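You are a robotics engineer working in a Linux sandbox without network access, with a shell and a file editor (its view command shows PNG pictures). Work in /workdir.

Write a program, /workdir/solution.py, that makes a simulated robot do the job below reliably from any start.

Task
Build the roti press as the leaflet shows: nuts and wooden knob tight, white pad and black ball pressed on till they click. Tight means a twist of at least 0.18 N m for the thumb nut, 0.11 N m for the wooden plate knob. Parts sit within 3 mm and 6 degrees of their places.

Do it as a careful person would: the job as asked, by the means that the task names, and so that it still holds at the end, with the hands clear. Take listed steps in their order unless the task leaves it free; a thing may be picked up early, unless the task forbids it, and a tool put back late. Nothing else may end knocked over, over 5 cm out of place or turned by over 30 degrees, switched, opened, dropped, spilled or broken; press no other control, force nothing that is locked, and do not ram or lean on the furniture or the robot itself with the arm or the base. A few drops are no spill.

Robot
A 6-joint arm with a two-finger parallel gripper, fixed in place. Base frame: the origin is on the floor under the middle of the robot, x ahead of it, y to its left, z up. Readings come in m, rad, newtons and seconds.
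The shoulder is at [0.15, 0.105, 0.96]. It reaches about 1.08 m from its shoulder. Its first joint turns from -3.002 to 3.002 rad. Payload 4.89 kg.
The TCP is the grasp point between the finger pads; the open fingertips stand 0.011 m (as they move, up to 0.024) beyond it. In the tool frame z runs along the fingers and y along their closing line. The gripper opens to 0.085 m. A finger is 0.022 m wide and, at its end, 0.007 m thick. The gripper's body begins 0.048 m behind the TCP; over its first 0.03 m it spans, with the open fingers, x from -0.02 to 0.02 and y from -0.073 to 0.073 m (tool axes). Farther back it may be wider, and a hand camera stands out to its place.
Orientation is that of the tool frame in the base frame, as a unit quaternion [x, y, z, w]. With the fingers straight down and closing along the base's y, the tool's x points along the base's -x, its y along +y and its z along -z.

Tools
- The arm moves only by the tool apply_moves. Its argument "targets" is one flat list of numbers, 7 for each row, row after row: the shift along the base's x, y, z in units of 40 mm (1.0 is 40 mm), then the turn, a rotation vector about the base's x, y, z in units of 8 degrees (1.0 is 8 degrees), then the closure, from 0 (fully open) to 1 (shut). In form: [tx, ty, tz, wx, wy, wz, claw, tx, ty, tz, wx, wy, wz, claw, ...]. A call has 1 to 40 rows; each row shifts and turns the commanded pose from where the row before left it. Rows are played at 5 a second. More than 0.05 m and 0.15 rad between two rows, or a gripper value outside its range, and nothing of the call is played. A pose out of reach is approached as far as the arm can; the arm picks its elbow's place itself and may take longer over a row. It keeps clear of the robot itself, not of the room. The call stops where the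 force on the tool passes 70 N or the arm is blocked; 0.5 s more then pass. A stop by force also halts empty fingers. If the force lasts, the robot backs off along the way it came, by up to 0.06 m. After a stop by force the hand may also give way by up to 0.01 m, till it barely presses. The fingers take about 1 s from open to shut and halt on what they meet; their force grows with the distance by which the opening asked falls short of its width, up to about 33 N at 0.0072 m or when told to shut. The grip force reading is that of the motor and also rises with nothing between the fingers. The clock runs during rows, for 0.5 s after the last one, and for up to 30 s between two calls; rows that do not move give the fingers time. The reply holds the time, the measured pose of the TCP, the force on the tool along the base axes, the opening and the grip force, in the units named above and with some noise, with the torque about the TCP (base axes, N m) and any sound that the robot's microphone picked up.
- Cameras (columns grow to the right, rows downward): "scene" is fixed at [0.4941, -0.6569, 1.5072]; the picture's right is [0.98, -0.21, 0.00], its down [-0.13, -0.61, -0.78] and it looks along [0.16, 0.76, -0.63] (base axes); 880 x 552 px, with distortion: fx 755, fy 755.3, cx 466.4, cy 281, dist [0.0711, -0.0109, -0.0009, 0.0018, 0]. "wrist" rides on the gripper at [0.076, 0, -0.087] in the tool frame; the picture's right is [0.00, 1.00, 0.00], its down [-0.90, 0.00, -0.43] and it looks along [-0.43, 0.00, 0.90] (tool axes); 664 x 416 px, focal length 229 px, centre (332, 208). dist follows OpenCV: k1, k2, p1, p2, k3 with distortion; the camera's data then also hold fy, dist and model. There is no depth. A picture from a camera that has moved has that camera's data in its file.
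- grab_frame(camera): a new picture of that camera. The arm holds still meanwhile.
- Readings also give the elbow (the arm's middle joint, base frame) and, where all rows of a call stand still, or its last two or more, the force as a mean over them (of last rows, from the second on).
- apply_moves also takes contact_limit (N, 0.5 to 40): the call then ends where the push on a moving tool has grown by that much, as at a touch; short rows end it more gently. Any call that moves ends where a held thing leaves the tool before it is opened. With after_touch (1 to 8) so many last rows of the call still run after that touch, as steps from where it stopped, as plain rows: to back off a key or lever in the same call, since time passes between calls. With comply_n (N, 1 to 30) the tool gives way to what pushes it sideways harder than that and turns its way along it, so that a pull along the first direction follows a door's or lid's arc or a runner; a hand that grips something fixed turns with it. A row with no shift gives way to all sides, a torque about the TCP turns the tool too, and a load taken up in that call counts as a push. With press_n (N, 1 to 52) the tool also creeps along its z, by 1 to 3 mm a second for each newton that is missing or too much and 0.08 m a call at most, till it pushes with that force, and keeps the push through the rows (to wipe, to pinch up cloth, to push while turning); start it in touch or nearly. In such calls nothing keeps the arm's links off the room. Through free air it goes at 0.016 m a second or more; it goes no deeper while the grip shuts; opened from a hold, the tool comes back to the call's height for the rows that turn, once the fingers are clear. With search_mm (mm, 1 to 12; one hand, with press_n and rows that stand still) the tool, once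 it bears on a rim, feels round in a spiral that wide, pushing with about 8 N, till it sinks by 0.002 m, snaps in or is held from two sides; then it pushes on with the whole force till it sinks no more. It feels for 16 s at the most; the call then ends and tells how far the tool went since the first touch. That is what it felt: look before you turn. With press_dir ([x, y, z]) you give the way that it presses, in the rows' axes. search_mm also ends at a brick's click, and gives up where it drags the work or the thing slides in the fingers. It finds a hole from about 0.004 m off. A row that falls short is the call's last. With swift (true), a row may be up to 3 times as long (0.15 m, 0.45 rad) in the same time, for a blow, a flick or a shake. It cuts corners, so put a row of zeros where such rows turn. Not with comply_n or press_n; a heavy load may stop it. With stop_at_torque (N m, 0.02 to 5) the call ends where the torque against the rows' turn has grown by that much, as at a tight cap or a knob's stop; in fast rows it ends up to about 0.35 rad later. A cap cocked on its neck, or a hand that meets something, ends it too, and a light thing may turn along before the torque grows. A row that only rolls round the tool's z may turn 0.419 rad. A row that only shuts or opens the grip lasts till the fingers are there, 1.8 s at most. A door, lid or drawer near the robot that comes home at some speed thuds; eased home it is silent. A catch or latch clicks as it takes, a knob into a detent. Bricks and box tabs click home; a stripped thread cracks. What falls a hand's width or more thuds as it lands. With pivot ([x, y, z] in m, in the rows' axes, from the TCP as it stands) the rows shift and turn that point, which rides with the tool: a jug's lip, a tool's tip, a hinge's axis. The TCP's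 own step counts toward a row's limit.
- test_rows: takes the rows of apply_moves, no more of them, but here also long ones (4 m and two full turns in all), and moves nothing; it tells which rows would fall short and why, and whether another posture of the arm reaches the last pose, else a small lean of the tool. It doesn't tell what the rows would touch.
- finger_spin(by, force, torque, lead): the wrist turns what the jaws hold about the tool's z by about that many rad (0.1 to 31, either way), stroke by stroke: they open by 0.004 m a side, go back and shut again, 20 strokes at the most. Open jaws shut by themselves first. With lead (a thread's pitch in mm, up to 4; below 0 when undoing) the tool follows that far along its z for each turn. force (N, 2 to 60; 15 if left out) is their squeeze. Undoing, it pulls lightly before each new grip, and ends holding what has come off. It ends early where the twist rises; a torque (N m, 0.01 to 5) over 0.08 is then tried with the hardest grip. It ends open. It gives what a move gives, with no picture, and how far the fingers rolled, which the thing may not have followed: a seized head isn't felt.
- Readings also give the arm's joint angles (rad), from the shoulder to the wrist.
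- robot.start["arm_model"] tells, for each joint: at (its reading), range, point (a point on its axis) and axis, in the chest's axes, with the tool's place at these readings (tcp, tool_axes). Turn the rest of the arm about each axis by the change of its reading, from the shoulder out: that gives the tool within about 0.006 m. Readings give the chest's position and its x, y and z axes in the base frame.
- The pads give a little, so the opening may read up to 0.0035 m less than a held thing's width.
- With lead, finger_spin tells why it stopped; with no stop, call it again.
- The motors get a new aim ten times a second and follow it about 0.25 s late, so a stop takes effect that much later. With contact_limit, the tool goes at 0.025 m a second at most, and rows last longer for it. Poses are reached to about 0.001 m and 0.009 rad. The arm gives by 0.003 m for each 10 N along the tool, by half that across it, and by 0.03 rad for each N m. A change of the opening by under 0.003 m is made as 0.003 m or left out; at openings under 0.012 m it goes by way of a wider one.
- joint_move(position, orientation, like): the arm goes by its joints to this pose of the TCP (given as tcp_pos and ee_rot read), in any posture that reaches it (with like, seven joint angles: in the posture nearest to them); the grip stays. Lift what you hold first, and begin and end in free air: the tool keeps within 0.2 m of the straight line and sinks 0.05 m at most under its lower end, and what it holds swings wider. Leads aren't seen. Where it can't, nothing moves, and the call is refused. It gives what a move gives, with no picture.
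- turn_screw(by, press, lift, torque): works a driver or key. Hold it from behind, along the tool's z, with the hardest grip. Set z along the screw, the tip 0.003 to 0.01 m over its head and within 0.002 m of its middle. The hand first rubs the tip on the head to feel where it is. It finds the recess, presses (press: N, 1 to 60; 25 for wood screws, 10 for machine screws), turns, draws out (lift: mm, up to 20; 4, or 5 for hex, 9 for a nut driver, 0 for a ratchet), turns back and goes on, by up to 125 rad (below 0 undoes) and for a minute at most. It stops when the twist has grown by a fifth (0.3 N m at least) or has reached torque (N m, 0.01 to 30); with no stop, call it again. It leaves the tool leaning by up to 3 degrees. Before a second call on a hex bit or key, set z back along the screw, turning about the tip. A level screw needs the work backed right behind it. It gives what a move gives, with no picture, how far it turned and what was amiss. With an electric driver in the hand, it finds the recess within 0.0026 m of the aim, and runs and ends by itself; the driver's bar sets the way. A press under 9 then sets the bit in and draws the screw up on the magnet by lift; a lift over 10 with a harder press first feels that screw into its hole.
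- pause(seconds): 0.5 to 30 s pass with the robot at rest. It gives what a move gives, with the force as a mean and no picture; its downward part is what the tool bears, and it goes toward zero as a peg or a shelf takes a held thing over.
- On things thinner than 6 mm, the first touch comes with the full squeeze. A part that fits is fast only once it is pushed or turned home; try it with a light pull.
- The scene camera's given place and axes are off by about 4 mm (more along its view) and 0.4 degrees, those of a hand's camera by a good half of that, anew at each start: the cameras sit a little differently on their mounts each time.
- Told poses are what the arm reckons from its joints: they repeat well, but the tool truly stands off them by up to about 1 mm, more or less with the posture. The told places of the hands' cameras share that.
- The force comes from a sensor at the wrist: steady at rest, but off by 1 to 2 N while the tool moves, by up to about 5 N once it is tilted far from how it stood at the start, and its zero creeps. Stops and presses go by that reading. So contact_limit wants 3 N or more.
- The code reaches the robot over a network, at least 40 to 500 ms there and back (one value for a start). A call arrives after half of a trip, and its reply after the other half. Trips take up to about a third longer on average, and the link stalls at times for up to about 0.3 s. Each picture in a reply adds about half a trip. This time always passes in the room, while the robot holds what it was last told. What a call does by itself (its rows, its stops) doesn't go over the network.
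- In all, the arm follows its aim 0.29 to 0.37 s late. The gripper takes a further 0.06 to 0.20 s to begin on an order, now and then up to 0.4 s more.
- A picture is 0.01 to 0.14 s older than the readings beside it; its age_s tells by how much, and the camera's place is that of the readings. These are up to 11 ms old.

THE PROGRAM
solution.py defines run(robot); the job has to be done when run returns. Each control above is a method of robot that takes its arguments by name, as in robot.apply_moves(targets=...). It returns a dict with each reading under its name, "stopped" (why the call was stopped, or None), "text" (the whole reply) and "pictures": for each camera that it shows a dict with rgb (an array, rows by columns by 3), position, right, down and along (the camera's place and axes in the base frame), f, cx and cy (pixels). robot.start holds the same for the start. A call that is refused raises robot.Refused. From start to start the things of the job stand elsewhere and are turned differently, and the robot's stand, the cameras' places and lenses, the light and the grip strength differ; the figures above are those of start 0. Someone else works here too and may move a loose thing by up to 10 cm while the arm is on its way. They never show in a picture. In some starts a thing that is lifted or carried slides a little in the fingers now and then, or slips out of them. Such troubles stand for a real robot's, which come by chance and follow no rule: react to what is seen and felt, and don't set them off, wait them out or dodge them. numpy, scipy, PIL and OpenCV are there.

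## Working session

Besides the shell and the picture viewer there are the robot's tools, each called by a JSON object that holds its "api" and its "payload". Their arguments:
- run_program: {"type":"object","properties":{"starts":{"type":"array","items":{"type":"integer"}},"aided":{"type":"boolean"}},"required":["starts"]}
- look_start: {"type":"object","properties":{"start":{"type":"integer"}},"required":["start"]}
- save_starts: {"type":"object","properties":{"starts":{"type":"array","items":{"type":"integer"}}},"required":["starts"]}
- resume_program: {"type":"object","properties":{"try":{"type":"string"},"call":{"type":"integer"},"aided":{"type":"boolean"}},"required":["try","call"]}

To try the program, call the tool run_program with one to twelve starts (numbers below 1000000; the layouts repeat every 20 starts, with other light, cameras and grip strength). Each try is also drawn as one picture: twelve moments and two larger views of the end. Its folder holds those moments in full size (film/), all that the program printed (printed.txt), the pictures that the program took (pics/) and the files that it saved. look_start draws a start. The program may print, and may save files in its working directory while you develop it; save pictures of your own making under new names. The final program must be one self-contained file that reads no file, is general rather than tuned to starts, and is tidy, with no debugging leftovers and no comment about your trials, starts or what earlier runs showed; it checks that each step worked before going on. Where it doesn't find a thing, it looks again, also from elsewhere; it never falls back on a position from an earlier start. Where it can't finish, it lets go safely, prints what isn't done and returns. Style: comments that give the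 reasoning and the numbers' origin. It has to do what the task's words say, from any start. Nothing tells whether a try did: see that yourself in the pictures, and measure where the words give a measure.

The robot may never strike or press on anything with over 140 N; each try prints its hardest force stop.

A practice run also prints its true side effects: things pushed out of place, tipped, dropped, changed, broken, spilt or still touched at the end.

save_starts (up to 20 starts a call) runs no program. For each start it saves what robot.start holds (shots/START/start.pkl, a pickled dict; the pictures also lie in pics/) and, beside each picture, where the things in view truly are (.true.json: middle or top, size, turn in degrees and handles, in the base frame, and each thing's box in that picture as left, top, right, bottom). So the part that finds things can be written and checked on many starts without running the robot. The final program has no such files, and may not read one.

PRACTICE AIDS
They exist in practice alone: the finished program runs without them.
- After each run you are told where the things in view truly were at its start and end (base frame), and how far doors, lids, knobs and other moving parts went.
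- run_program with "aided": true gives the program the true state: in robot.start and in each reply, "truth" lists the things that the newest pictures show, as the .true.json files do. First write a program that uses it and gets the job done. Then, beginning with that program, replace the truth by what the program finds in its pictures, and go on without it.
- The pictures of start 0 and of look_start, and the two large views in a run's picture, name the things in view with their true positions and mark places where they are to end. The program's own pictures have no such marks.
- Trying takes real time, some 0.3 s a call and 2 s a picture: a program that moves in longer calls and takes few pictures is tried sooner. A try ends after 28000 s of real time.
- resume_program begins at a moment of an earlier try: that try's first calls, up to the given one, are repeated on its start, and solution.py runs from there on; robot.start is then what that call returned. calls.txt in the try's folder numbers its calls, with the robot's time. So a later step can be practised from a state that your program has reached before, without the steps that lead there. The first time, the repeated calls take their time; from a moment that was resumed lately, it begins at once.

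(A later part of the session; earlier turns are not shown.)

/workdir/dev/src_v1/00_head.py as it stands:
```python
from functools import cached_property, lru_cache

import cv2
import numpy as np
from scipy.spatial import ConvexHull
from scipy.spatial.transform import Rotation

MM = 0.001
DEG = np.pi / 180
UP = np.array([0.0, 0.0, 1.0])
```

```bash
cd /workdir && ls && ls dev src runs | head -100 && cat solution.py && cat dev/measure.py
```

```text
dev
pics
runs
shots
solution.py
src
start0
v
dev:
__pycache__
anom.py
b0.pkl
b1.pkl
b10.pkl
b11.pkl
b12.pkl
b13.pkl
b14.pkl
b15.pkl
b16.pkl
b17.pkl
b18.pkl
b19.pkl
b2.pkl
b3.pkl
b4.pkl
b5.pkl
b6.pkl
b7.pkl
b8.pkl
b9.pkl
build.py
cam.py
crop.py
devsol.py
doc.txt
ed.py
ex.py
exp1.py
exp_jam.py
exp_survey.py
final.py
fitdims.py
held.py
lib.py
m0.py
m1.py
m2.py
m3.py
m4.py
m5.py
measure.py
mkbench.py
mont.py
mount4.npy
pairs.pkl
pics.py
show.py
src_v1
t_aim.py
t_ball.py
t_base.py
t_far.py
t_hold.py
t_hold2.py
t_leaf.py
t_plan.py
t_survey.py
t_tall.py
t_tray.py
t_x.py
tr.sh

runs:
002_start4
003_start4
004_start4
005_start4
006_start4
007_start4
008_start0
008_start1
008_start2
008_start3
008_start5
008_start6
009_start0
009_start1
009_start2
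009_start6
010_start3
010_start5
010_start7
010_start8
011_start3
011_start5
011_start7
011_start8
012_start5
013_start10
013_start11
013_start12
013_start13
013_start14
013_start15
013_start16
013_start17
013_start18
exec(open('/workdir/dev/lib.py').read())
import traceback
_run = run
def run(robot):
    global trace
    r = Spy(robot)
    def trace(*words):
        out = []
        for w in words:
            if isinstance(w, np.ndarray) and w.shape == (4, 4): out.append(fmt(w))
            elif isinstance(w, (float, np.floating)): out.append('%.2f' % w)
            else: out.append(w)
        r.log(*out)
    t0 = time.time(); c0 = time.process_time()
    try:
        _run(r)
    except Exception:
        r.log(traceback.format_exc()); print(traceback.format_exc()[-600:])
    print('real %.0f cpu %.0f sim %.0f calls %d' % (time.time() - t0, time.process_time() - c0, r.last['t'], r.n))
exec(open('/workdir/dev/measure.py').read())
_leave = Job.leave
def leave(self):
    if self.done == 17:
        arm = self.arm
        for seat, part in zip(self.steps, self.bench.fitted):
            if not seat.torque: continue
            at, _, width, _ = part.kind.grips[0]
            tools = [pointing(apply(part.T, at) + (finger_reach(width) - 0.005) * UP, f * DEG) for f in range(0, 360, 15)]
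            others = self.plan.others(part)
            tool = max(tools, key=lambda T: min(self.plan.shaft(T, 0.03, width + 0.008, others), 0.006) - abs(arm.posture(T)[1]) * MM)
            arm.aim_fingers(width + 0.008); self.go(raised(tool, 0.03)); arm.move(tool); arm.settle(tool); arm.grip(0, rest=2)
            def yaw():
                arm.look(); t = min(self.robot.truth, key=lambda t: np.linalg.norm(np.array(t['centre']) - part.middle)); return t['yaw'] if t['name'][:5] in ('thumb', 'woode') else None
            m0 = arm.reply['wrist_torque'][2]; y0 = yaw(); out = []
            for k in range(10):
                arm.play([arm.row(turn=UP * 1.5 * DEG)] + arm.still(1)); out.append(arm.reply['wrist_torque'][2] - m0)
            trace('UNDO', part.kind.name, np.array(out), 'true yaw', y0, yaw())
            arm.grip(width + 0.008); arm.move(raised(tool, 0.03))
    _leave(self)
Job.leave = leave
```

```bash
cd /workdir && cat src/00_head.py src/10_geom.py src/20_models.py
```

```text
from functools import cached_property, lru_cache
from itertools import product

import cv2
import numpy as np
from scipy.spatial import ConvexHull
from scipy.spatial.transform import Rotation

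MM = 0.001
DEG = np.pi / 180
UP = np.array([0.0, 0.0, 1.0])


# ---------------------------------------------------------------- poses and shapes
# A pose is a 4 x 4 matrix that takes a thing's own axes to the robot's base frame.

def pose(at=(0, 0, 0), turn=(0, 0, 0)):
    """The pose with its origin at a point, turned by a rotation vector."""
    T = np.eye(4)
    T[:3, :3] = Rotation.from_rotvec(turn).as_matrix()
    T[:3, 3] = at
    return T


def flat(at, yaw=0.0):
    return pose(at, (0, 0, yaw))


def shifted(T, by):
    T = T.copy()
    T[:3, 3] += by
    return T


def raised(T, by):
    return shifted(T, by * UP)


def turned(T, turn):
    """The pose turned about its own origin by a rotation vector in base axes."""
    return shifted(pose(turn=turn) @ shifted(T, -T[:3, 3]), T[:3, 3])


def inverse(T):
    return np.linalg.inv(T)


def apply(T, points):
    return np.asarray(points, float) @ T[:3, :3].T + T[:3, 3]


def yaw_of(T):
    return np.arctan2(T[1, 0], T[0, 0])


def tilt_of(T):
    return np.arccos(np.clip(T[2, 2], -1, 1))


def turn_between(A, B):
    """The rotation vector, in base axes, that turns pose A into pose B."""
    return Rotation.from_matrix(B[:3, :3] @ A[:3, :3].T).as_rotvec()


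def wrap(angle, period=2 * np.pi):
    return (angle + period / 2) % period - period / 2


def unit(v):
    return v / np.maximum(np.linalg.norm(v, axis=-1, keepdims=True), 1e-12)


def heading(yaw):
    return np.array([np.cos(yaw), np.sin(yaw), 0.0])


def apart(a, b):
    """The level distance between points."""
    return np.linalg.norm((np.asarray(a) - b)[..., :2], axis=-1)


def grid(half, step):
    """Level shifts that fill a square."""
    span = np.arange(-round(half / step), round(half / step) + 1) * step
    return np.stack(np.meshgrid(span, span, [0.0]), -1)[:, :, 0]


class Shape:
    """Convex solids, and points along the lines on them that can show as edges in a picture.

    The builders take millimetres.  Each edge point keeps its direction and the normals of the two
    faces that meet there: a crease shows if either faces the camera, a smooth seam only where it
    is the outline.
    """

    def __init__(self, spacing=2.0):
        self.spacing = spacing
        self.edge_rows = np.zeros((0, 13))
        self.planes, self.corners = [], []
        self.points = np.zeros((0, 3))   # along all seams, seen or not: for telling what touches

    def line(self, a, b, n1=UP, n2=UP, crease=True):
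        a, b = np.array(a, float), np.array(b, float)
        count = max(1, round(np.linalg.norm(b - a) / self.spacing))
        along = a + (b - a) * ((np.arange(count) + 0.5) / count)[:, None]
        rest = np.tile(np.r_[unit(b - a), n1, n2, crease], (count, 1))
        self.edge_rows = np.vstack([self.edge_rows, np.c_[along * MM, rest]])
        return self

    def loop(self, points, normal=UP):
        for a, b in zip(points, np.roll(points, -1, 0)):
            self.line(a, b, normal, normal)
        return self

    def hole(self, x, y, z, radius, normal=UP):
        return self.loop(circle(radius, z, 16) + [x, y, 0], normal)

    def loft(self, rings, lines=True):
        """A convex solid through rings of equally many corners."""
        rings = np.array(rings, float)
        corners = rings.reshape(-1, 3) * MM
        self.corners.append(corners)
        bounds = np.c_[np.vstack([np.eye(3), -np.eye(3)]), np.r_[-corners.max(0), corners.min(0)]]
        self.planes.append(np.unique(np.vstack([ConvexHull(corners).equations, bounds]).round(6), axis=0))
        following = np.roll(rings, -1, 1)
        for a, b in ((rings, following), (rings[:-1], rings[1:])):
            shares = np.linspace(0, 1, int(np.linalg.norm(b - a, axis=-1).max() / 6) + 2)
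            along = (a + (b - a) * shares[:, None, None, None]).reshape(-1, 3)
            self.points = np.unique(np.vstack([self.points, along * MM]).round(4), axis=0)
        if not lines:
            return self
        middle = rings.mean((0, 1))

        def outward(normal, on):
            return unit(normal) * np.sign(np.sum(normal * (on - middle), -1, keepdims=True))

        sides = outward(np.cross(following[:-1] - rings[1:], following[1:] - rings[:-1]), rings[1:])
        ends = [outward(np.cross(r - r.mean(0), f - r.mean(0)).sum(0), r[0]) + 0 * r
                for r, f in ((rings[0], following[0]), (rings[-1], following[-1]))]
        faces = np.concatenate([ends[:1], sides, ends[1:]])
        for k, m in np.ndindex(rings.shape[:2]):
            seams = [(following[k, m], faces[k, m], faces[k + 1, m])]
            if k + 1 < len(rings):
                seams.append((rings[k + 1, m], sides[k, m - 1], sides[k, m]))
            for end, n1, n2 in seams:
                # Faces that meet at over 40 degrees differ enough in shade to show their seam.
                self.line(rings[k, m], end, n1, n2, n1 @ n2 < np.cos(40 * DEG))
        return self

    def box(self, x0, x1, y0, y1, z0, z1, lines=True):
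        return self.loft([oblong(x0, x1, y0, y1, z) for z in (z0, z1)], lines)

    def lathe(self, profile, x=0, y=0, sides=32, lines=True):
        """A round solid about an upright axis; the profile is (radius, height) pairs."""
        return self.loft([circle(r, z, sides) + [x, y, 0] for r, z in profile], lines)

    def roller(self, x, z, radius, y0, y1):
        """A cylinder that lies along y."""
        return self.loft([circle(radius, y, 24)[:, [0, 2, 1]] + [x, 0, z] for y in (y0, y1)])

    def bar(self, x0, x1, half, height, radius):
        """A bar along x whose long edges are rounded."""
        arcs = circle(radius, 0, 12)[np.add.outer([0, 3, 6, 9], range(4)) % 12, :2]
        section = arcs + np.array([(1, 1), (-1, 1), (-1, -1), (1, -1)])[:, None] * (half - radius, height / 2 - radius)
        return self.loft([np.c_[np.full(16, x), section.reshape(-1, 2) + (0, height / 2)] for x in (x0, x1)])

    @cached_property
    def middle(self):
        return (self.points.min(0) + self.points.max(0)) / 2

    @cached_property
    def size(self):
        return np.ptp(self.points, axis=0)

    def hides(self, eye, points):
        """Which points lie behind the solids as seen from the eye (all in the shape's own axes)."""
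        hidden = np.zeros(len(points), bool)
        for planes in self.planes:
            # The solid is shrunk by 0.15 mm, so that it does not hide its own edges.
            start = planes[:, :3] @ eye + planes[:, 3] + 0.15 * MM
            rate = (points - eye) @ planes[:, :3].T
            cut = -start / np.where(np.abs(rate) < 1e-12, 1e-12, rate)
            enters = np.where(rate < 0, cut, 0).max(1)
            hidden |= enters < np.where(rate >= 0, cut, 1).min(1).clip(max=1)
        return hidden

    def distance(self, points):
        """How far points (in the shape's own axes) are from the solids, at least; below 0 inside."""
        return np.min([(points @ p[:, :3].T + p[:, 3]).max(-1) for p in self.planes], 0)

    def edges(self, eye):
        """The edge points that show from the eye, and their directions."""
        rows = self.edge_rows
        towards = eye - rows[:, :3]
        front1 = np.sum(towards * rows[:, 6:9], 1) > 0
        front2 = np.sum(towards * rows[:, 9:12], 1) > 0
        rows = rows[(front1 != front2) | (front1 & (rows[:, 12] > 0))]
        rows = rows[~self.hides(eye, rows[:, :3])]
        return rows[:, :3], rows[:, 3:6]


def circle(radius, z, sides):
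    angles = np.arange(sides) * 2 * np.pi / sides
    return np.c_[radius * np.cos(angles), radius * np.sin(angles), np.full(sides, float(z))]


def oblong(x0, x1, y0, y1, z):
    return np.array([(x0, y0, z), (x1, y0, z), (x1, y1, z), (x0, y1, z)], float)


# ---------------------------------------------------------------- the kit and the hand
# Sizes are in mm, measured in close pictures of the parts.  Each part's origin is the middle of
# its underside as it stands in the finished press; x runs along the press, towards the long studs.

BOARD_TOP = 32      # the blocks stand on it
DISC_TOP = 45       # the lower press plate
AXLE_X = 110        # middle of each pair of blocks, from the middle of the base
BLOCK_Y = 50
HOLE_X = 16         # stud (outer) and plain pin (inner), from the middle of a block
LOW_H, TALL_H, CAP_H = 21, 49, 13
PLATE_H, PAD_H, LEVER_H = 7, 21, 15
STICKS_OUT = 10     # how far each stud or peg stands out of the face that its part sits on
KNOB_Y, BALL_X = -50.5, -122.5
TRAY_FLOOR, TRAY_RIM = 4, 13.5


def base_shape():
    """Edges are rounded and tips are domed, so they show about 2 mm under the faces they bound."""
    shape = Shape(3)
    foot, rim = (oblong(-155, 155, -84.8, 84.8, z) for z in (0, 29.5))
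    shape.loft([foot, rim, oblong(-150, 150, -80, 80, BOARD_TOP)], lines=False).loop(rim)
    shape.lathe([(75, 30), (75, 42.9), (72, 44)], lines=False).loop(circle(75, 42.9, 96))
    for end, block in ((-1, LOW_H), (1, TALL_H)):
        top = BOARD_TOP + block + CAP_H + STICKS_OUT - 2
        for y in (-BLOCK_Y, BLOCK_Y):
            # The shanks mirror the wood; only the threaded heads and the pins' tips stand out.
            shape.lathe([(3, top - 10), (3, top)], end * (AXLE_X + HOLE_X), y, 16)
            shape.lathe([(2.8, 30), (2.8, top - 10)], end * (AXLE_X + HOLE_X), y, 8, lines=False)
            shape.lathe([(2.8, 30), (2.8, top - 12), (1.7, top - 9)], end * (AXLE_X - HOLE_X), y, 8, lines=False)
            shape.hole(end * (AXLE_X - HOLE_X), y, top - 8.9, 1.7)
    return shape


def block_shape(height):
    shape = Shape().box(-25.9, 25.9, -9.9, 9.9, 0, height)
    for x in (-1, 1):
        shape.hole(x * HOLE_X, 0, height, 3.3).line((x * 5.3, -10, height), (x * 5.3, 10, height))
    return shape


def cap_shape():
    shape = Shape().box(-25.7, 25.7, -9.7, 9.7, 0, CAP_H)
    for x in (-1, 1):
        shape.hole(x * HOLE_X, 0, CAP_H, 3.4)
    return shape


def plate_shape():
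    shape = Shape(3).lathe([(75, 0), (75, PLATE_H)], sides=64)
    shape.box(18.5, 61, -6, 6, 7, 27).box(-99.5, -18.5, -6, 6, 7, 27).box(-106, -68.6, -15.4, 15.4, 2, 12.4)
    shape.roller(-AXLE_X, 8.5, 7.9, -37.5, 37.5).roller(-AXLE_X, 8.5, 4.9, -59.5, 59.5)
    return shape.lathe([(3, 7), (3, 16)], sides=16).lathe([(2.3, 7), (2.3, 16)], 0, KNOB_Y, 16)


def lever_shape():
    shape = Shape(3).bar(-134, 103, 6.85, LEVER_H, 2.3)
    shape.roller(AXLE_X, 8, 7.8, -37.5, 37.5).roller(AXLE_X, 8, 4.9, -59.5, 59.5)
    return shape.lathe([(3.7, 15), (3.7, 24)], BALL_X, 0, 16)


def nut_shape():
    return Shape().lathe([(7, 0), (7, 6)], lines=False).lathe([(12.9, 6), (12.9, 15)]).hole(0, 0, 15, 2.85)


def knob_shape():
    return Shape().lathe([(8, 0), (8, 15.5)]).lathe([(14, 15.5), (14, 26.5), (10, 31)])


def pad_shape():
    return Shape().lathe([(12, 0), (12, PAD_H - 1.3)])


def ball_shape():
    return Shape().lathe([(9.8, 0), (9.8, 9)]).lathe([(11, 9), (14.4, 15.4), (14.4, 27.8), (8, 34.3)])


def tray_shape(x=165.5, y=130):
    """A rolled rim round the floor.  The corners are round, so the rim's two lines stop short of them."""
    shape = Shape(6)
    for s in (1, -1):
        shape.box(s * x, s * (x - 9), -y, y, 0, TRAY_RIM, lines=False)
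        shape.box(-x, x, s * y, s * (y - 9), 0, TRAY_RIM, lines=False)
        for inset in (0, 6):
            shape.line((s * (x - inset), 15 - y, TRAY_RIM), (s * (x - inset), y - 15, TRAY_RIM))
            shape.line((15 - x, s * (y - inset), TRAY_RIM), (x - 15, s * (y - inset), TRAY_RIM))
    return shape


def leaflet_shape():
    """An A3 sheet that leans back by 30 degrees, with the room behind it that its stand takes."""
    shape = Shape(12).loft([oblong(0, 200, -210, 210, 0), oblong(148, 152, -210, 210, 257)], lines=False)
    return shape.loop(np.array([(0, -210, 1), (0, 210, 1), (148, 210, 257), (148, -210, 257)]))


class Kind:
    """A kind of part.

    'tint' is its colour and how far that may stray, as logarithms of brightness, red over green and
    blue over green, less those of the base's steel disc.  'period' is the turn after which it looks
    the same, 0 for a round one.  A grip is (point between the pads, own axis along which the
    fingers close, width, how far the fingertips go beyond the point); the best comes first.  The
    grips are as deep as may be, so that a part that slides some way is still held.
    """

    def __init__(self, name, count, shape, tint, period, grips, weight=1.0):
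        self.name, self.count, self.shape, self.tint, self.period = name, count, shape, np.array(tint), period
        self.weight = weight
        self.grips = [(np.array(at) * MM, axis, width * MM, beyond * MM) for at, axis, width, beyond in grips]


WOOD = (-0.65, 0.21, -0.35), (0.85, 0.11, 0.2)
BLACK = (-1.45, 0.015, 0.0), (0.7, 0.085, 0.16)
BRASS = (-0.65, 0.24, -0.85), (0.9, 0.18, 0.42)
RED = (-0.65, 0.8, -0.05), (1.0, 0.5, 0.3)
WHITE = (0.0, 0.0, 0.0), (0.7, 0.1, 0.13)

LOW = Kind("low block", 2, block_shape(LOW_H), WOOD, np.pi, [((0, 0, 13), 1, 20, 9), ((0, 0, 13), 0, 52, 9)])
TALL = Kind("tall block", 2, block_shape(TALL_H), WOOD, np.pi, [((0, 0, 38), 1, 20, 10), ((0, 0, 38), 0, 52, 10)])
CAP = Kind("cap", 4, cap_shape(), BLACK, np.pi, [((0, 0, 7.5), 0, 52, 5.4), ((0, 0, 7.5), 1, 20, 5.4)])
PLATE = Kind("upper plate", 1, plate_shape(), WHITE, 2 * np.pi, [((-30, 0, 19), 1, 14, 8)], weight=6.0)
LEVER = Kind("lever", 1, lever_shape(), RED, 2 * np.pi, [((20, 0, 8), 1, 14, 5.9)], weight=2.6)
NUT = Kind("thumb nut", 4, nut_shape(), BRASS, 0, [((0, 0, 10.5), 1, 26, 8.4)])
KNOB = Kind("wooden knob", 1, knob_shape(), WOOD, 0, [((0, 0, 21), 1, 28, 11)])
PAD = Kind("white pad", 1, pad_shape(), WHITE, 0, [((0, 0, 13), 1, 24, 9)])
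BALL = Kind("black ball", 1, ball_shape(), BLACK, 0, [((0, 0, 22), 1, 32, 13)])
KINDS = (PLATE, LEVER, LOW, TALL, CAP, NUT, KNOB, PAD, BALL)

BASE_SHAPE, LEAFLET_SHAPE, TRAY_SHAPE = base_shape(), leaflet_shape(), tray_shape()
NEAR_SEAT = Shape().lathe([(45, 0), (45, 50)], sides=12, lines=False)
DISC_SHAPE = Shape(3).loop(circle(75, 0, 96))

# The hand camera in tool axes, as the robot's description gives it.
CAMERA_ON_TOOL = pose((0.07575, 0, -0.087), Rotation.from_euler("YZ", (-25.57, 90), degrees=True).as_rotvec())


def finger_reach(opening):
    """How far the fingertips stand beyond the TCP: they swing on 57.5 mm links, 11 mm when open."""
    return np.sqrt(0.0575 ** 2 - (opening / 2 - 0.0055) ** 2) - 0.033


@lru_cache(None)
def fingers_in_view(opening_mm):
    """The fingers and their links, drawn amply, for masking them in the hand camera's pictures."""
    half, tip = opening_mm / 2, finger_reach(opening_mm * MM) / MM
    shape = Shape()
    for s in (1, -1):
        shape.loft([oblong(-11, 11, s * half, s * (half + 7), tip),
                    oblong(-11, 11, s * half, s * (half + 19), tip - 38)], lines=False)
        shape.loft([oblong(-20, 20, s * (half - 1), s * (half + 40), tip - 38),
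                    oblong(-20, 20, 0, s * 75, -70)], lines=False)
    return shape


@lru_cache(None)
def hand_shape(opening_mm):
    """The whole hand, for keeping clear: fingers, links, body, camera, and the box opposite the camera."""
    half, tip = opening_mm / 2, finger_reach(opening_mm * MM) / MM
    shape = Shape()
    for s in (1, -1):
        for rings in ([(9, 7, tip), (11, 7, tip - 3), (11, 7, tip - 8)], [(11, 14, tip - 8), (11, 17, tip - 37)]):
            shape.loft([oblong(-x, x, s * half, s * (half + thick), z) for x, thick, z in rings], lines=False)
        shape.loft([oblong(-20, 20, s * half, s * (half + 30), tip - 37), oblong(-20, 20, 0, s * 73, -50),
                    oblong(-20, 20, 0, s * 73, -95)], lines=False)
    shape.lathe([(41, -150), (41, -85)], sides=12, lines=False).box(-63, -37, -22, 22, -148, -88, lines=False)
    return shape.loft([oblong(37, 106, -19, 19, -125), oblong(58, 106, -19, 19, -92),
                       oblong(72, 93, -19, 19, -76)], lines=False)
```

```bash
cd /workdir && cat src/60_job.py
```

```text
# ---------------------------------------------------------------- the job

def trace(*words):
    pass


class Trouble(Exception):
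    """A step did not go as it should; 'at' is where to look before it is tried again."""

    def __init__(self, what, at=None):
        super().__init__(what)
        self.at = at


class Job:
    def __init__(self, robot):
        self.robot = robot
        self.arm, self.bench = Arm(robot), Bench()
        self.plan = Planner(self.arm, self.bench)
        self.held = self.grasp = None
        self.steps, self.done = leaflet_steps(), 0
        self.fan = []   # tool poses that together see the whole table

    # ---- getting about

    def load(self):
        return self.held and (self.held.shape, self.grasp.hold)

    def check(self, stopped=None):
        """Raises if the held part is gone or a move was cut short."""
        if self.held and self.arm.opening < self.grasp.width - 5 * MM:
            name, self.held = self.held.kind.name, None
            raise Trouble(f"the {name} slipped out of the fingers", self.arm.tool[:3, 3])
        if stopped:
            raise Trouble(f"a move was stopped: {stopped}", self.arm.tool[:3, 3])

    def go(self, goal):
        stations = goal is not None and self.plan.route(goal, self.arm.span, self.load())
        if not stations:
            raise Trouble("there is no clear way")
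        self.check(self.arm.move(*stations))

    def look_down(self, points, facing, height):
        """A picture from over the first of the points that the camera can get over."""
        tools = (self.plan.viewpoint(point, facing, height, self.arm.span, self.load()) for point in points)
        self.go(next((tool for tool in tools if tool is not None), None))
        return self.arm.look()

    def mask_held(self, view):
        if self.held:
            view.clear &= ~view.outline(self.held.shape, view.tool @ self.grasp.hold, grow=3)
        return view

    # ---- finding things

    def ring(self, azimuth, radius, lean=0.0):
        """At this height the fingertips pass 0.06 m over the leaflet of a 0.74 m table."""
        return pointing(Arm.SHOULDER + radius * heading(azimuth) + 0.11 * UP, azimuth, lean)

    def views_from(self, tools):
        views = []
        for tool in tools:
            if np.linalg.norm(self.arm.tool - tool) > 0.02:
                self.check(self.arm.move(tool))
            views.append(self.mask_held(self.arm.look()))
        return views

    def survey(self):
        """Finds base, table, leaflet, parts and trays, and on the way the hand camera's true mount."""
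        arm, bench = self.arm, self.bench
        arm.move(raised(arm.tool, max(0, 1.07 - arm.tool[2, 3])), rest=0)
        # The fixed camera looks at the work, so its aim tells which way to turn first.
        scene = View(self.robot.start["pictures"]["scene"])
        aim = scene.on_level([scene.centre], 0.74)[0]
        self.fan = [self.ring(arm.outward(aim) + turn * DEG, 0.46) for turn in (-25, 0, 25, 50)]
        views = self.views_from(self.fan)
        T = bench.find_base(views, aim, [0.74], 0.48)
        if T is None:
            more = [self.ring(arm.outward(aim) + turn * DEG, 0.46) for turn in (75, 37, 12, -12, -50)]
            self.fan, views = self.fan + more, views + self.views_from(more)
            T = bench.find_base(views, aim, [0.70, 0.72, 0.74, 0.76, 0.78], 0.6)
        if T is None:
            raise Trouble("the base was not found")
        bench.calibrate(views, T)
        support = bench.find_leaflet(views)
        trace('leaflet', support)
        # Turning the hand shows the mount's sideways error, leaning it the error along the fingers.
        centre, outward = bench.base.T[:3, 3] + 0.045 * UP, arm.outward(bench.base.T[:3, 3])
        close = []
        for turn, lean, ahead in ((-100, 0, 0), (0, 25, -0.11), (0, -25, 0.05), (90, 0, 0)):
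            eye = centre + 0.23 * UP + ahead * heading(outward)
            tool = pointing(eye, outward + turn * DEG, lean * DEG) @ pose(-CAMERA_ON_TOOL[:3, 3])
            while self.plan.room(tool, 0.085, bench.things()) < 0.025:
                tool = raised(tool, 0.02)
            self.go(arm.within_reach(tool))
            close.append(self.arm.look())
        arm.mount, support = bench.calibrate(close + views, bench.base.T)
        trace('base', bench.base.T, support, 'mount', arm.mount[:3, 3] * 1e3)
        bench.find_leaflet(views)
        bench.find_table([bench.mask_leaflet(view) for view in views])
        outer = [self.ring(outward + turn * DEG, 0.73, 15 * DEG) for turn in (36, 18, 0, -15, -30, -45)]
        outer = [tool for tool in outer if bench.inside(tool[:3, 3]) > -0.08]
        self.go(outer[0])
        self.fan, views = self.fan + outer, views + self.views_from(outer)
        bench.find_table([bench.mask_leaflet(view) for view in views])
        self.take_stock(views, centre, 0.8)
        bench.find_trays(views)
        trace('trays', *[t.T for t in bench.trays], *[t.score for t in bench.trays])

    def missing(self):
        have = [part.kind for part in self.bench.loose + self.bench.fitted + [self.held] if part]
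        return {kind: kind.count - have.count(kind) for kind in KINDS if have.count(kind) < kind.count}

    def take_stock(self, views, around, half):
        """Forgets the loose parts that are not where they were, and looks for all that are missing."""
        bench = self.bench
        for part in list(bench.loose):
            seeing = best_views(views, part.middle)
            if len(seeing) > 1 and np.abs(part.middle - around)[:2].max() < half - 0.04:
                part.T, score = bench.judge(seeing, part.kind, part.T)
                if score < 0.55:
                    bench.loose.remove(part)
        bench.find_parts([bench.mask_leaflet(view) for view in views], self.missing(), around, half)
        trace('stock', *[f'{p.kind.name}:{p.score:.2f}' for p in bench.loose if p.score < 0.8], 'missing', [k.name for k in self.missing()])

    def look_again(self, at):
        """Looks from three sides round a point; if parts are missing then, over the whole table."""
        if not self.held:
            self.arm.aim_fingers(0.085)
        if at is not None:
            at, outward = np.r_[at[:2], self.bench.level], self.arm.outward(at)
            aside = 0.2 if self.held and self.held.kind is PLATE else 0.07
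            views = [self.mask_held(self.look_down([at + aside * heading(outward + turn * DEG), at], outward, 0.28))
                     for turn in (-90, 180, 90)]
            self.find_base_again(views)
            self.take_stock(views, at, 0.22)
        if at is None or self.missing():
            self.go(self.fan[0])
            views = self.views_from(self.fan)
            self.find_base_again(views)
            self.take_stock(views, self.bench.base.T[:3, 3], 0.8)
            self.bench.find_trays(views)

    def fit_base(self, views, T, spreads, reaches=(4, 3, 2, 1.5, 1.5)):
        hiding = [(part.shape, T @ inverse(self.bench.base.T) @ part.T) for part in self.bench.fitted]
        return refine(views, BASE_SHAPE, T, spreads, hiding, reaches)

    def find_base_again(self, views):
        """The base is loose too, and may have been pushed."""
        bench = self.bench
        views = best_views(views, bench.base.middle)
        if len(views) > 1:
            T, support = self.fit_base(views, bench.base.T, (3, 3, 0, 0, 0, 2))
            if support < 0.5:
                poses = [turned(bench.base.T, turn * DEG * UP) for turn in range(-45, 46, 3)]
                found = self.fit_base(views, scan(views, BASE_SHAPE, poses, 0.13, 5 * MM, 2)[1], (5, 5, 0, 0, 0, 3))
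                T, support = max(found, (T, support), key=lambda f: f[1])
            trace('base again', T, support)
            if support > 0.4:
                bench.move_base(T)

    # ---- taking and setting down

    def pick(self, part, choose):
        """Takes a part with the grasp that choose() gives for it."""
        arm, bench, kind = self.arm, self.bench, part.kind
        grasp = choose()
        arm.aim_fingers(max(grasp.opening, 0.045))
        # The whole part has to be in the picture, or a long one's place along itself stays unknown.
        facing, length = facing_of(grasp.onto(part.T)), part.shape.size.max()
        overhead = self.look_down([part.middle - 0.1 * length * heading(facing)], facing, max(0.17, 1.2 * length))
        poses = [turned(part.T, turn * DEG * UP) for turn in ((0, -4, 4) if kind.period else (0,))]
        T = scan([overhead], kind.shape, poses, 0.008, 2 * MM)[1]
        T, score = bench.judge([overhead], kind, T, (3, 3, 0, 0, 0, 4))
        trace('overhead', kind.name, T, score, (T - part.T)[:3, 3] * 1e3)
        if score < 0.4:
            bench.loose.remove(part)
            raise Trouble(f"the {kind.name} is no longer where it was", part.middle)
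        moved, part.T = apart(T[:3, 3], part.T[:3, 3]) > 2 * MM, T
        grasp = choose() if moved else grasp
        if grasp is None:
            raise Trouble(f"the {kind.name} has been moved", part.middle)
        arm.aim_fingers(grasp.opening)
        self.go(raised(grasp.onto(T), grasp.above))
        # Two views that far apart give the height as well.
        part.T, score = bench.judge([overhead, arm.look()], kind, T, (2, 2, 3, 0, 0, 3), (5, 3, 2, 1.5, 1.5))
        trace('both', part.T, score, 'over floor', (part.T[2, 3] - bench.floor(part.middle)) * 1e3, 'cost', grasp.cost)
        if score < 0.4:
            raise Trouble(f"the {kind.name} has been moved", part.middle)
        tool, empty = grasp.onto(part.T), arm.lift
        if arm.move(raised(tool, grasp.above - 6 * MM), tool, rest=0, contact_limit=6):
            # A finger has met a rim or the like; 5 mm of the part between the fingers will still do.
            arm.move(raised(arm.tool, 1.5 * MM), rest=1)
            if (arm.tool - tool)[2, 3] > max(grasp.above - Grasp.CLEAR - 5 * MM, 2.5 * MM):
                self.plan.failed.append(tool)
                arm.move(raised(tool, grasp.above), rest=0)
                raise Trouble(f"the fingers met something beside the {kind.name}", part.middle)
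        arm.grip(0, rest=2)
        if abs(arm.opening - grasp.width) > 4 * MM:
            self.plan.failed.append(tool)
            arm.grip(grasp.opening)
            arm.move(raised(tool, grasp.above), rest=0)
            raise Trouble(f"the fingers did not shut on the {kind.name}", part.middle)
        view = arm.look()
        along = 2 if length < 0.1 else 0.3
        T, support = refine([view], kind.shape, turned(part.T, grasp.skew * UP), (along, 2, 0, 0, 0, 3 * (kind.period > 0)))
        grasp.hold = inverse(view.tool) @ T
        bench.loose.remove(part)
        self.held, self.grasp = part, grasp
        trace('gripped', (T - part.T)[:3, 3] * 1e3, support, 'hold', grasp.hold[:3, 3] * 1e3)
        self.check(arm.move(raised(arm.tool, min(grasp.above, 0.025)), step=0.015, rest=0))
        trace('load', empty - arm.lift)
        if empty - arm.lift > kind.weight + 2.5:
            # It is caught on something, and that is coming up with it.
            arm.move(view.tool, step=0.005, rest=1)
            part.stuck = True
            bench.loose.append(self.let_go(grasp.opening - grasp.width))
            raise Trouble(f"the {kind.name} is stuck", part.middle)

    def fit_held(self, view, starts, spreads):
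        """The best fit of the held part as (motion, support).

        A motion is a shift and a turn about the grip point, in the tool's axes.
        """
        free = np.eye(6)[np.array(spreads) > 0]
        fits = []
        for start in starts:
            def scene(x):
                return [(view, view.pose, self.held.shape, view.tool @ self.moved_hold(start + x @ free), ())]

            x, support = adjust(scene, free @ spreads)
            fits.append((start + x @ free, support))
        return max(fits, key=lambda fit: fit[1])

    def moved_hold(self, motion):
        centre = apply(self.grasp.hold, self.held.kind.grips[0][0])
        return pose(centre + motion[:3], motion[3:]) @ shifted(self.grasp.hold, -centre)

    def check_hold(self, view):
        """Allows for a slide between the pads; False if the part is not seen in a known way."""
        grasp, kind = self.grasp, self.held.kind
        starts = [np.array([x, 0, z, 0, 0, 0]) * MM for x, z in ((0, 0), (0, 4), (0, 8), (0, 12), (3, 0), (-3, 0))]
        slide, support = self.fit_held(view, starts, (4 * MM, 0, 5 * MM, 0, 0, 0))
        # A fit is good to 0.2 mm across the line of sight, but only to 1 mm along it.
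        sight = np.r_[unit(apply(grasp.hold, kind.shape.middle) - CAMERA_ON_TOOL[:3, 3]), 0, 0, 0]
        along = slide @ sight
        slid = np.linalg.norm(slide - along * sight) > 0.6 * MM or abs(along) > 3.3 * MM
        trace('in hand', slide[:3] * 1e3, support, 'slid', slid)
        # The lever's narrow bar tells too little of its place; its round axle finds the slots by itself.
        if slid and support > 0.45 and kind is not LEVER:
            grasp.hold = self.moved_hold(slide - sight * min(0, slide[2]) / sight[2])   # nothing slides upwards
        if kind is BALL:
            # The ball can also roll between the fingers; its flat top shows that.
            starts = [np.r_[0, 0, 0, turn] for turn in grid(6 * DEG, 6 * DEG).reshape(-1, 3)]
            roll, better = self.fit_held(view, starts, (0, 0, MM, 3 * DEG, 3 * DEG, 0))
            trace('rolled', np.degrees(roll[3:]), better)
            if better > support + 0.1:
                grasp.hold, support = self.moved_hold(roll), better
        return support > 0.42

    def let_go(self, spare=8 * MM):
        """Opens and rises clear of the part, which keeps the pose that it has in the hand."""
        part, self.held = self.held, None
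        part.T = self.arm.tool @ self.grasp.hold
        self.arm.grip(self.grasp.width + spare)
        self.arm.move(self.arm.within_reach(raised(self.arm.tool, self.grasp.above + 0.01)), step=0.02)
        return part

    def set_down(self, seat=None, away_from=None):
        """Sets the held part on a free spot."""
        part, grasp = self.held, self.grasp
        part.T = self.arm.tool @ grasp.hold
        T = self.plan.free_spot(part, grasp, seat, away_from)
        T = self.plan.free_spot(part, grasp) if T is None else T
        if T is None:
            raise Trouble("there is no free spot")
        trace('set down', part.kind.name, T)
        tool = grasp.tool(T)
        # The last 0.06 m go by feel, in case a part has been moved there.
        self.go(self.arm.within_reach(raised(tool, 0.06)))
        self.arm.move(raised(tool, 0.02), raised(tool, -0.01), rest=0, contact_limit=5)
        self.check()
        trace('touch', (self.arm.tool - tool)[:3, 3] * 1e3)
        if (self.arm.tool - tool)[2, 3] > 0.012:
            self.arm.move(raised(self.arm.tool, 0.03), rest=0)
            raise Trouble("something lies on the spot", T[:3, 3])
        self.let_go(0.012)
        part.T = flat((*part.T[:2, 3], T[2, 3]), yaw_of(part.T))
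        self.bench.loose.append(part)

    def shift(self, part, seat=None, away_from=None, depth=0):
        """Moves a part to a better spot, or, if it is hemmed in, first the one that is in the way."""
        if self.plan.any_grasp(part):
            self.pick(part, lambda: self.plan.any_grasp(part))
            return self.set_down(seat, away_from)
        blockers = self.plan.in_the_way(part)
        if not blockers or depth > 2:
            self.plan.failed.clear()
            raise Trouble(f"the {part.kind.name} cannot be grasped", part.middle)
        self.shift(blockers[0], next(s for s in self.steps[::-1] if s.kind is blockers[0].kind), part.middle, depth + 1)

    def fetch(self, seat):
        """Takes a part for the seat; one that the upright hand cannot get at is first brought nearer."""
        for _ in range(5):
            parts = sorted((part for part in self.bench.loose if part.kind is seat.kind and not part.stuck),
                           key=lambda part: apart(part.middle, Arm.SHOULDER))
            if not parts:
                raise Trouble(f"no {seat.kind.name} that can be taken is in sight")
            for part in parts:
                if self.plan.direct(part, part.T, seat):
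                    return self.pick(part, lambda: self.plan.direct(part, part.T, seat))
            self.shift(next((part for part in parts if self.plan.any_grasp(part)), parts[0]), seat)
        raise Trouble(f"no {seat.kind.name} can be grasped upright")

    # ---- fitting

    def aim(self, seat):
        """Looks straight down on the seat; returns the pose that the held part has to get."""
        bench, grasp, kind = self.bench, self.grasp, seat.kind
        turn = self.plan.seating(seat, grasp)[1]
        carrier, T = self.plan.seat_pose(seat)
        hover = raised(grasp.tool(turned(T, turn * UP)), seat.slide + 0.025)
        height = (hover @ CAMERA_ON_TOOL)[2, 3] - T[2, 3]
        points = [T[:3, 3] - (kind is LEVER) * 0.05 * heading(facing_of(hover))]
        if kind is PLATE:
            # The plate hides all that is under it, so the base is seen from beside.
            points, height = sorted(apply(T, [(0, -0.19, 0), (0, 0.19, 0)]), key=lambda p: apart(p, Arm.SHOULDER)), 0.24
        view = self.look_down(points, facing_of(hover), max(height, 0.17))
        if not self.check_hold(view) and not self.held.regrasped:
            self.held.regrasped = True
            self.set_down(seat)
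            raise Trouble(f"the {kind.name} has shifted in the fingers", bench.loose[-1].middle)
        # First all of what carries the seat, then what is nearest to the seat.
        self.mask_held(view)
        hiding = [(part.shape, part.T) for part in bench.fitted if part is not carrier]
        if seat.on:
            # Plate and lever have 2.5 mm of play each way along their axles.
            found, support = max((refine([view], carrier.shape, carrier.T @ pose((0, y * MM, 0)),
                                         (1.5, 2, 0, 0, 0, 0.7), hiding) for y in (-2, 0, 2)), key=lambda f: f[1])
        else:
            found, support = self.fit_base([view], carrier.T, (2, 2, 0, 0, 0, 0.7), (6, 4, 3, 2, 1.5))
        trace('carrier', inverse(bench.base.T) @ found, support)
        if support < 0.5:
            raise Trouble("the press is no longer where it was", bench.base.middle)
        if not seat.on:
            bench.move_base(found)
        if kind not in (PLATE, LEVER):
            view.clear &= view.outline(NEAR_SEAT, found @ pose(seat.at))
            local, support = refine([view], carrier.shape, found, (0.7, 0.7, 0, 0, 0, 0), hiding, (2, 1.5, 1.5))
            trace('local', (local - found)[:3, 3] * 1e3, support)
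            found = local
        return found @ flat(seat.at, turn)

    def height_over(self, T):
        return (self.arm.tool @ self.grasp.hold)[2, 3] - T[2, 3]

    def lower_onto(self, seat, T):
        """Lowers the held part onto its studs, feeling round for them if it lands on top."""
        arm, tool = self.arm, self.grasp.tool(T)
        # A thread takes hold 6 mm over the seat and a snap 2 mm over it; a miss stops at the stud's top.
        home = (7.3 if seat.torque else 4.5 if seat.clicks else 12 if seat.kind is LEVER else 3) * MM
        self.go(raised(tool, seat.slide + 0.01))
        arm.settle(raised(tool, seat.slide + 0.01))
        arm.move(raised(tool, -3 * MM), rest=0, contact_limit=4 if seat.kind.period == 0 else 6)
        trace('touch', (arm.tool @ self.grasp.hold - T)[:3, 3] * 1e3)
        # Rubbing on a stud can end the move as well; a search would then drag the press about, so it comes last.
        for push in ({"press_n": 8}, {"press_n": 10, "search_mm": 3}, {"press_n": 10, "search_mm": 5}, None):
            self.check()
            if self.height_over(T) > home:
                self.check_hold(arm.look())   # a part that has slid down seems to stand too high
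            if self.height_over(T) < home:
                return
            if push is None or (seat.kind in (PLATE, LEVER) and "search_mm" in push):
                break
            # Pressing, the tool creeps about 2 mm a row.
            rows = 6 if "search_mm" in push else min(40, 5 + int(self.height_over(T) / (2 * MM)))
            arm.play(arm.still(rows), **push)
            trace('search', (arm.tool @ self.grasp.hold - T)[:3, 3] * 1e3)
        arm.move(raised(arm.tool, seat.slide + 0.015 - self.height_over(T)), step=0.01, rest=0)
        # It may sit in the fingers otherwise than it seems, so the next try begins with a new grasp.
        self.set_down(seat)
        raise Trouble(f"the {seat.kind.name} did not go on", self.bench.loose[-1].middle)

    def screw(self, seat, T):
        """Runs the part down its thread in long strokes of the wrist, then tightens it."""
        arm, (at, _, width, _) = self.arm, seat.kind.grips[0]
        centre = (arm.tool @ self.grasp.hold)[:3, 3]
        if apart(centre, T[:3, 3]) < 1.2 * MM:
            centre[:2] = T[:2, 3]
        # The hand lets go and centres itself on the stud, or it would drag the press round as it turns.
        self.held = None
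        arm.grip(width + 8 * MM)
        # The part stands 6 mm up on its thread, so fingertips at the height of its seated head's middle span the head.
        tool = pointing((*centre[:2], T[2, 3] + at[2] + finger_reach(width)), facing_of(arm.tool))
        arm.move(tool, rest=1)
        arm.settle(tool)
        # Each thread is six turns long at 1 mm a turn; the last half turn is left to finger_spin.
        left, end, stopped = 5.5 * 2 * np.pi, Arm.ROLL - 0.05, None
        while left > 0.1 and not stopped:
            stroke = min(left, 2 * end)
            arm.play(arm.roll(-end - arm.reply["joint angles"][-1]) + [arm.row(-UP * MM * stroke / (2 * np.pi))])
            start = arm.reply["joint angles"][-1]
            arm.grip(width - 3 * MM)
            stopped = arm.play(arm.roll(stroke), stop_at_torque=0.12)
            left -= arm.reply["joint angles"][-1] - start
            arm.grip(width + 8 * MM)
        arm.play(arm.roll(-0.8 - arm.reply["joint angles"][-1]))
        for _ in range(5):
            tight = "rose to the torque" in arm.note(self.robot.finger_spin(by=9.0, torque=seat.torque, lead=1.0))["text"]
            if tight:
                break
        trace('screwed', left, (arm.tool @ self.grasp.hold - T)[:3, 3] * 1e3)
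        arm.grip(width + 8 * MM)
        arm.move(raised(tool, 0.03), step=0.02)
        return tight

    def press(self, part, clicks):
        """Pushes on the part's flat top with the shut fingertips till it clicks; a grip would slide at about 30 N."""
        arm = self.arm
        top = part.T[:3, 3] + (part.shape.size[2] + finger_reach(0)) * UP
        tool = pointing(top, facing_of(arm.tool))
        arm.grip(0)
        arm.move(raised(tool, 8 * MM), rest=1)
        arm.move(raised(tool, -6 * MM), rest=0, contact_limit=4)
        trace('on top', (arm.tool - tool)[:3, 3] * 1e3)
        for force in (14, 24, 34, 46):
            if arm.clicks == clicks:
                arm.play(arm.still(8), press_n=force)
                trace('pressed', force, (arm.tool - tool)[:3, 3] * 1e3)
        # The arm's aim lies 0.3 mm a newton under where it stands, so it gets less far than it is sent.
        arm.move(raised(arm.tool, 0.03), step=0.01, rest=0)
        arm.grip(self.grasp.opening, rest=1)
        return arm.clicks > clicks

    def locate(self, kind, T):
        """Finds a part that has just been put on; True if it is where it belongs."""
        long = kind in (PLATE, LEVER)
        for overhead in ((True,) if long else (False, True)):
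            view = self.look_down([T[:3, 3]], facing_of(self.arm.tool), 0.3 if long else 0.17) if overhead else self.arm.look()
            found, score = self.bench.judge([view], kind, T, (3, 3, 0, 0, 0, 2), (6, 4, 3, 2, 1.5))
            off = inverse(T) @ found
            trace('placed', off[:3, 3] * 1e3, np.degrees(yaw_of(off)), score)
            if score > 0.4 and np.abs(off[:2, 3]).max() < 3.5 * MM and abs(yaw_of(off)) < 3 * DEG:
                return True
        return False

    def fit(self, seat):
        if not self.held:
            self.fetch(seat)
        part, clicks = self.held, self.arm.clicks
        T = self.aim(seat)
        self.lower_onto(seat, T)
        if seat.torque:
            fast = self.screw(seat, T)
        else:
            self.let_go()
            fast = seat.clicks and self.press(part, clicks)
        # A tight thread or a click proves that a part is on; all else has to be seen.
        if not fast and not self.locate(part.kind, T):
            raise Trouble(f"the {seat.kind.name} is not on its seat", T[:3, 3])
        part.T = T
        self.bench.fitted.append(part)
        if (seat.torque or seat.clicks) and not fast:
            print(f"not done: the {seat.kind.name} is on, but it did not", "get tight" if seat.torque else "click")

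    def build(self):
        self.survey()
        troubles, trouble = 0, None
        while self.done < len(self.steps):
            trace('=== step', self.done, self.steps[self.done].kind.name)
            try:
                if trouble and (trouble.at is not None or not self.held):
                    self.look_again(trouble.at)
                self.fit(self.steps[self.done])
                self.done, troubles, trouble = self.done + 1, 0, None
            except Trouble as new:
                trace('TROUBLE', new)
                troubles, trouble = troubles + 1, new
                if troubles > 4:
                    raise
                print(f"trying again: {trouble}")

    def leave(self):
        """Puts down what is still held and takes the hand clear of the press."""
        if self.held:
            try:
                self.set_down()
            except Trouble:
                if self.held:
                    self.arm.move(raised(self.arm.tool, -0.3), rest=0, contact_limit=5)
                    self.let_go()
        if self.bench.base:
            self.look_down([self.bench.base.middle], self.arm.outward(self.bench.base.middle), 0.25)


def run(robot):
    job = Job(robot)
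    try:
        job.build()
    except (Trouble, robot.Refused) as trouble:
        print(f"stopped: {trouble}")
        print("not fitted:", ", ".join(seat.kind.name for seat in job.steps[job.done:]))
    try:
        job.leave()
    except (Trouble, robot.Refused) as trouble:
        print(f"could not clear the hand: {trouble}")
```

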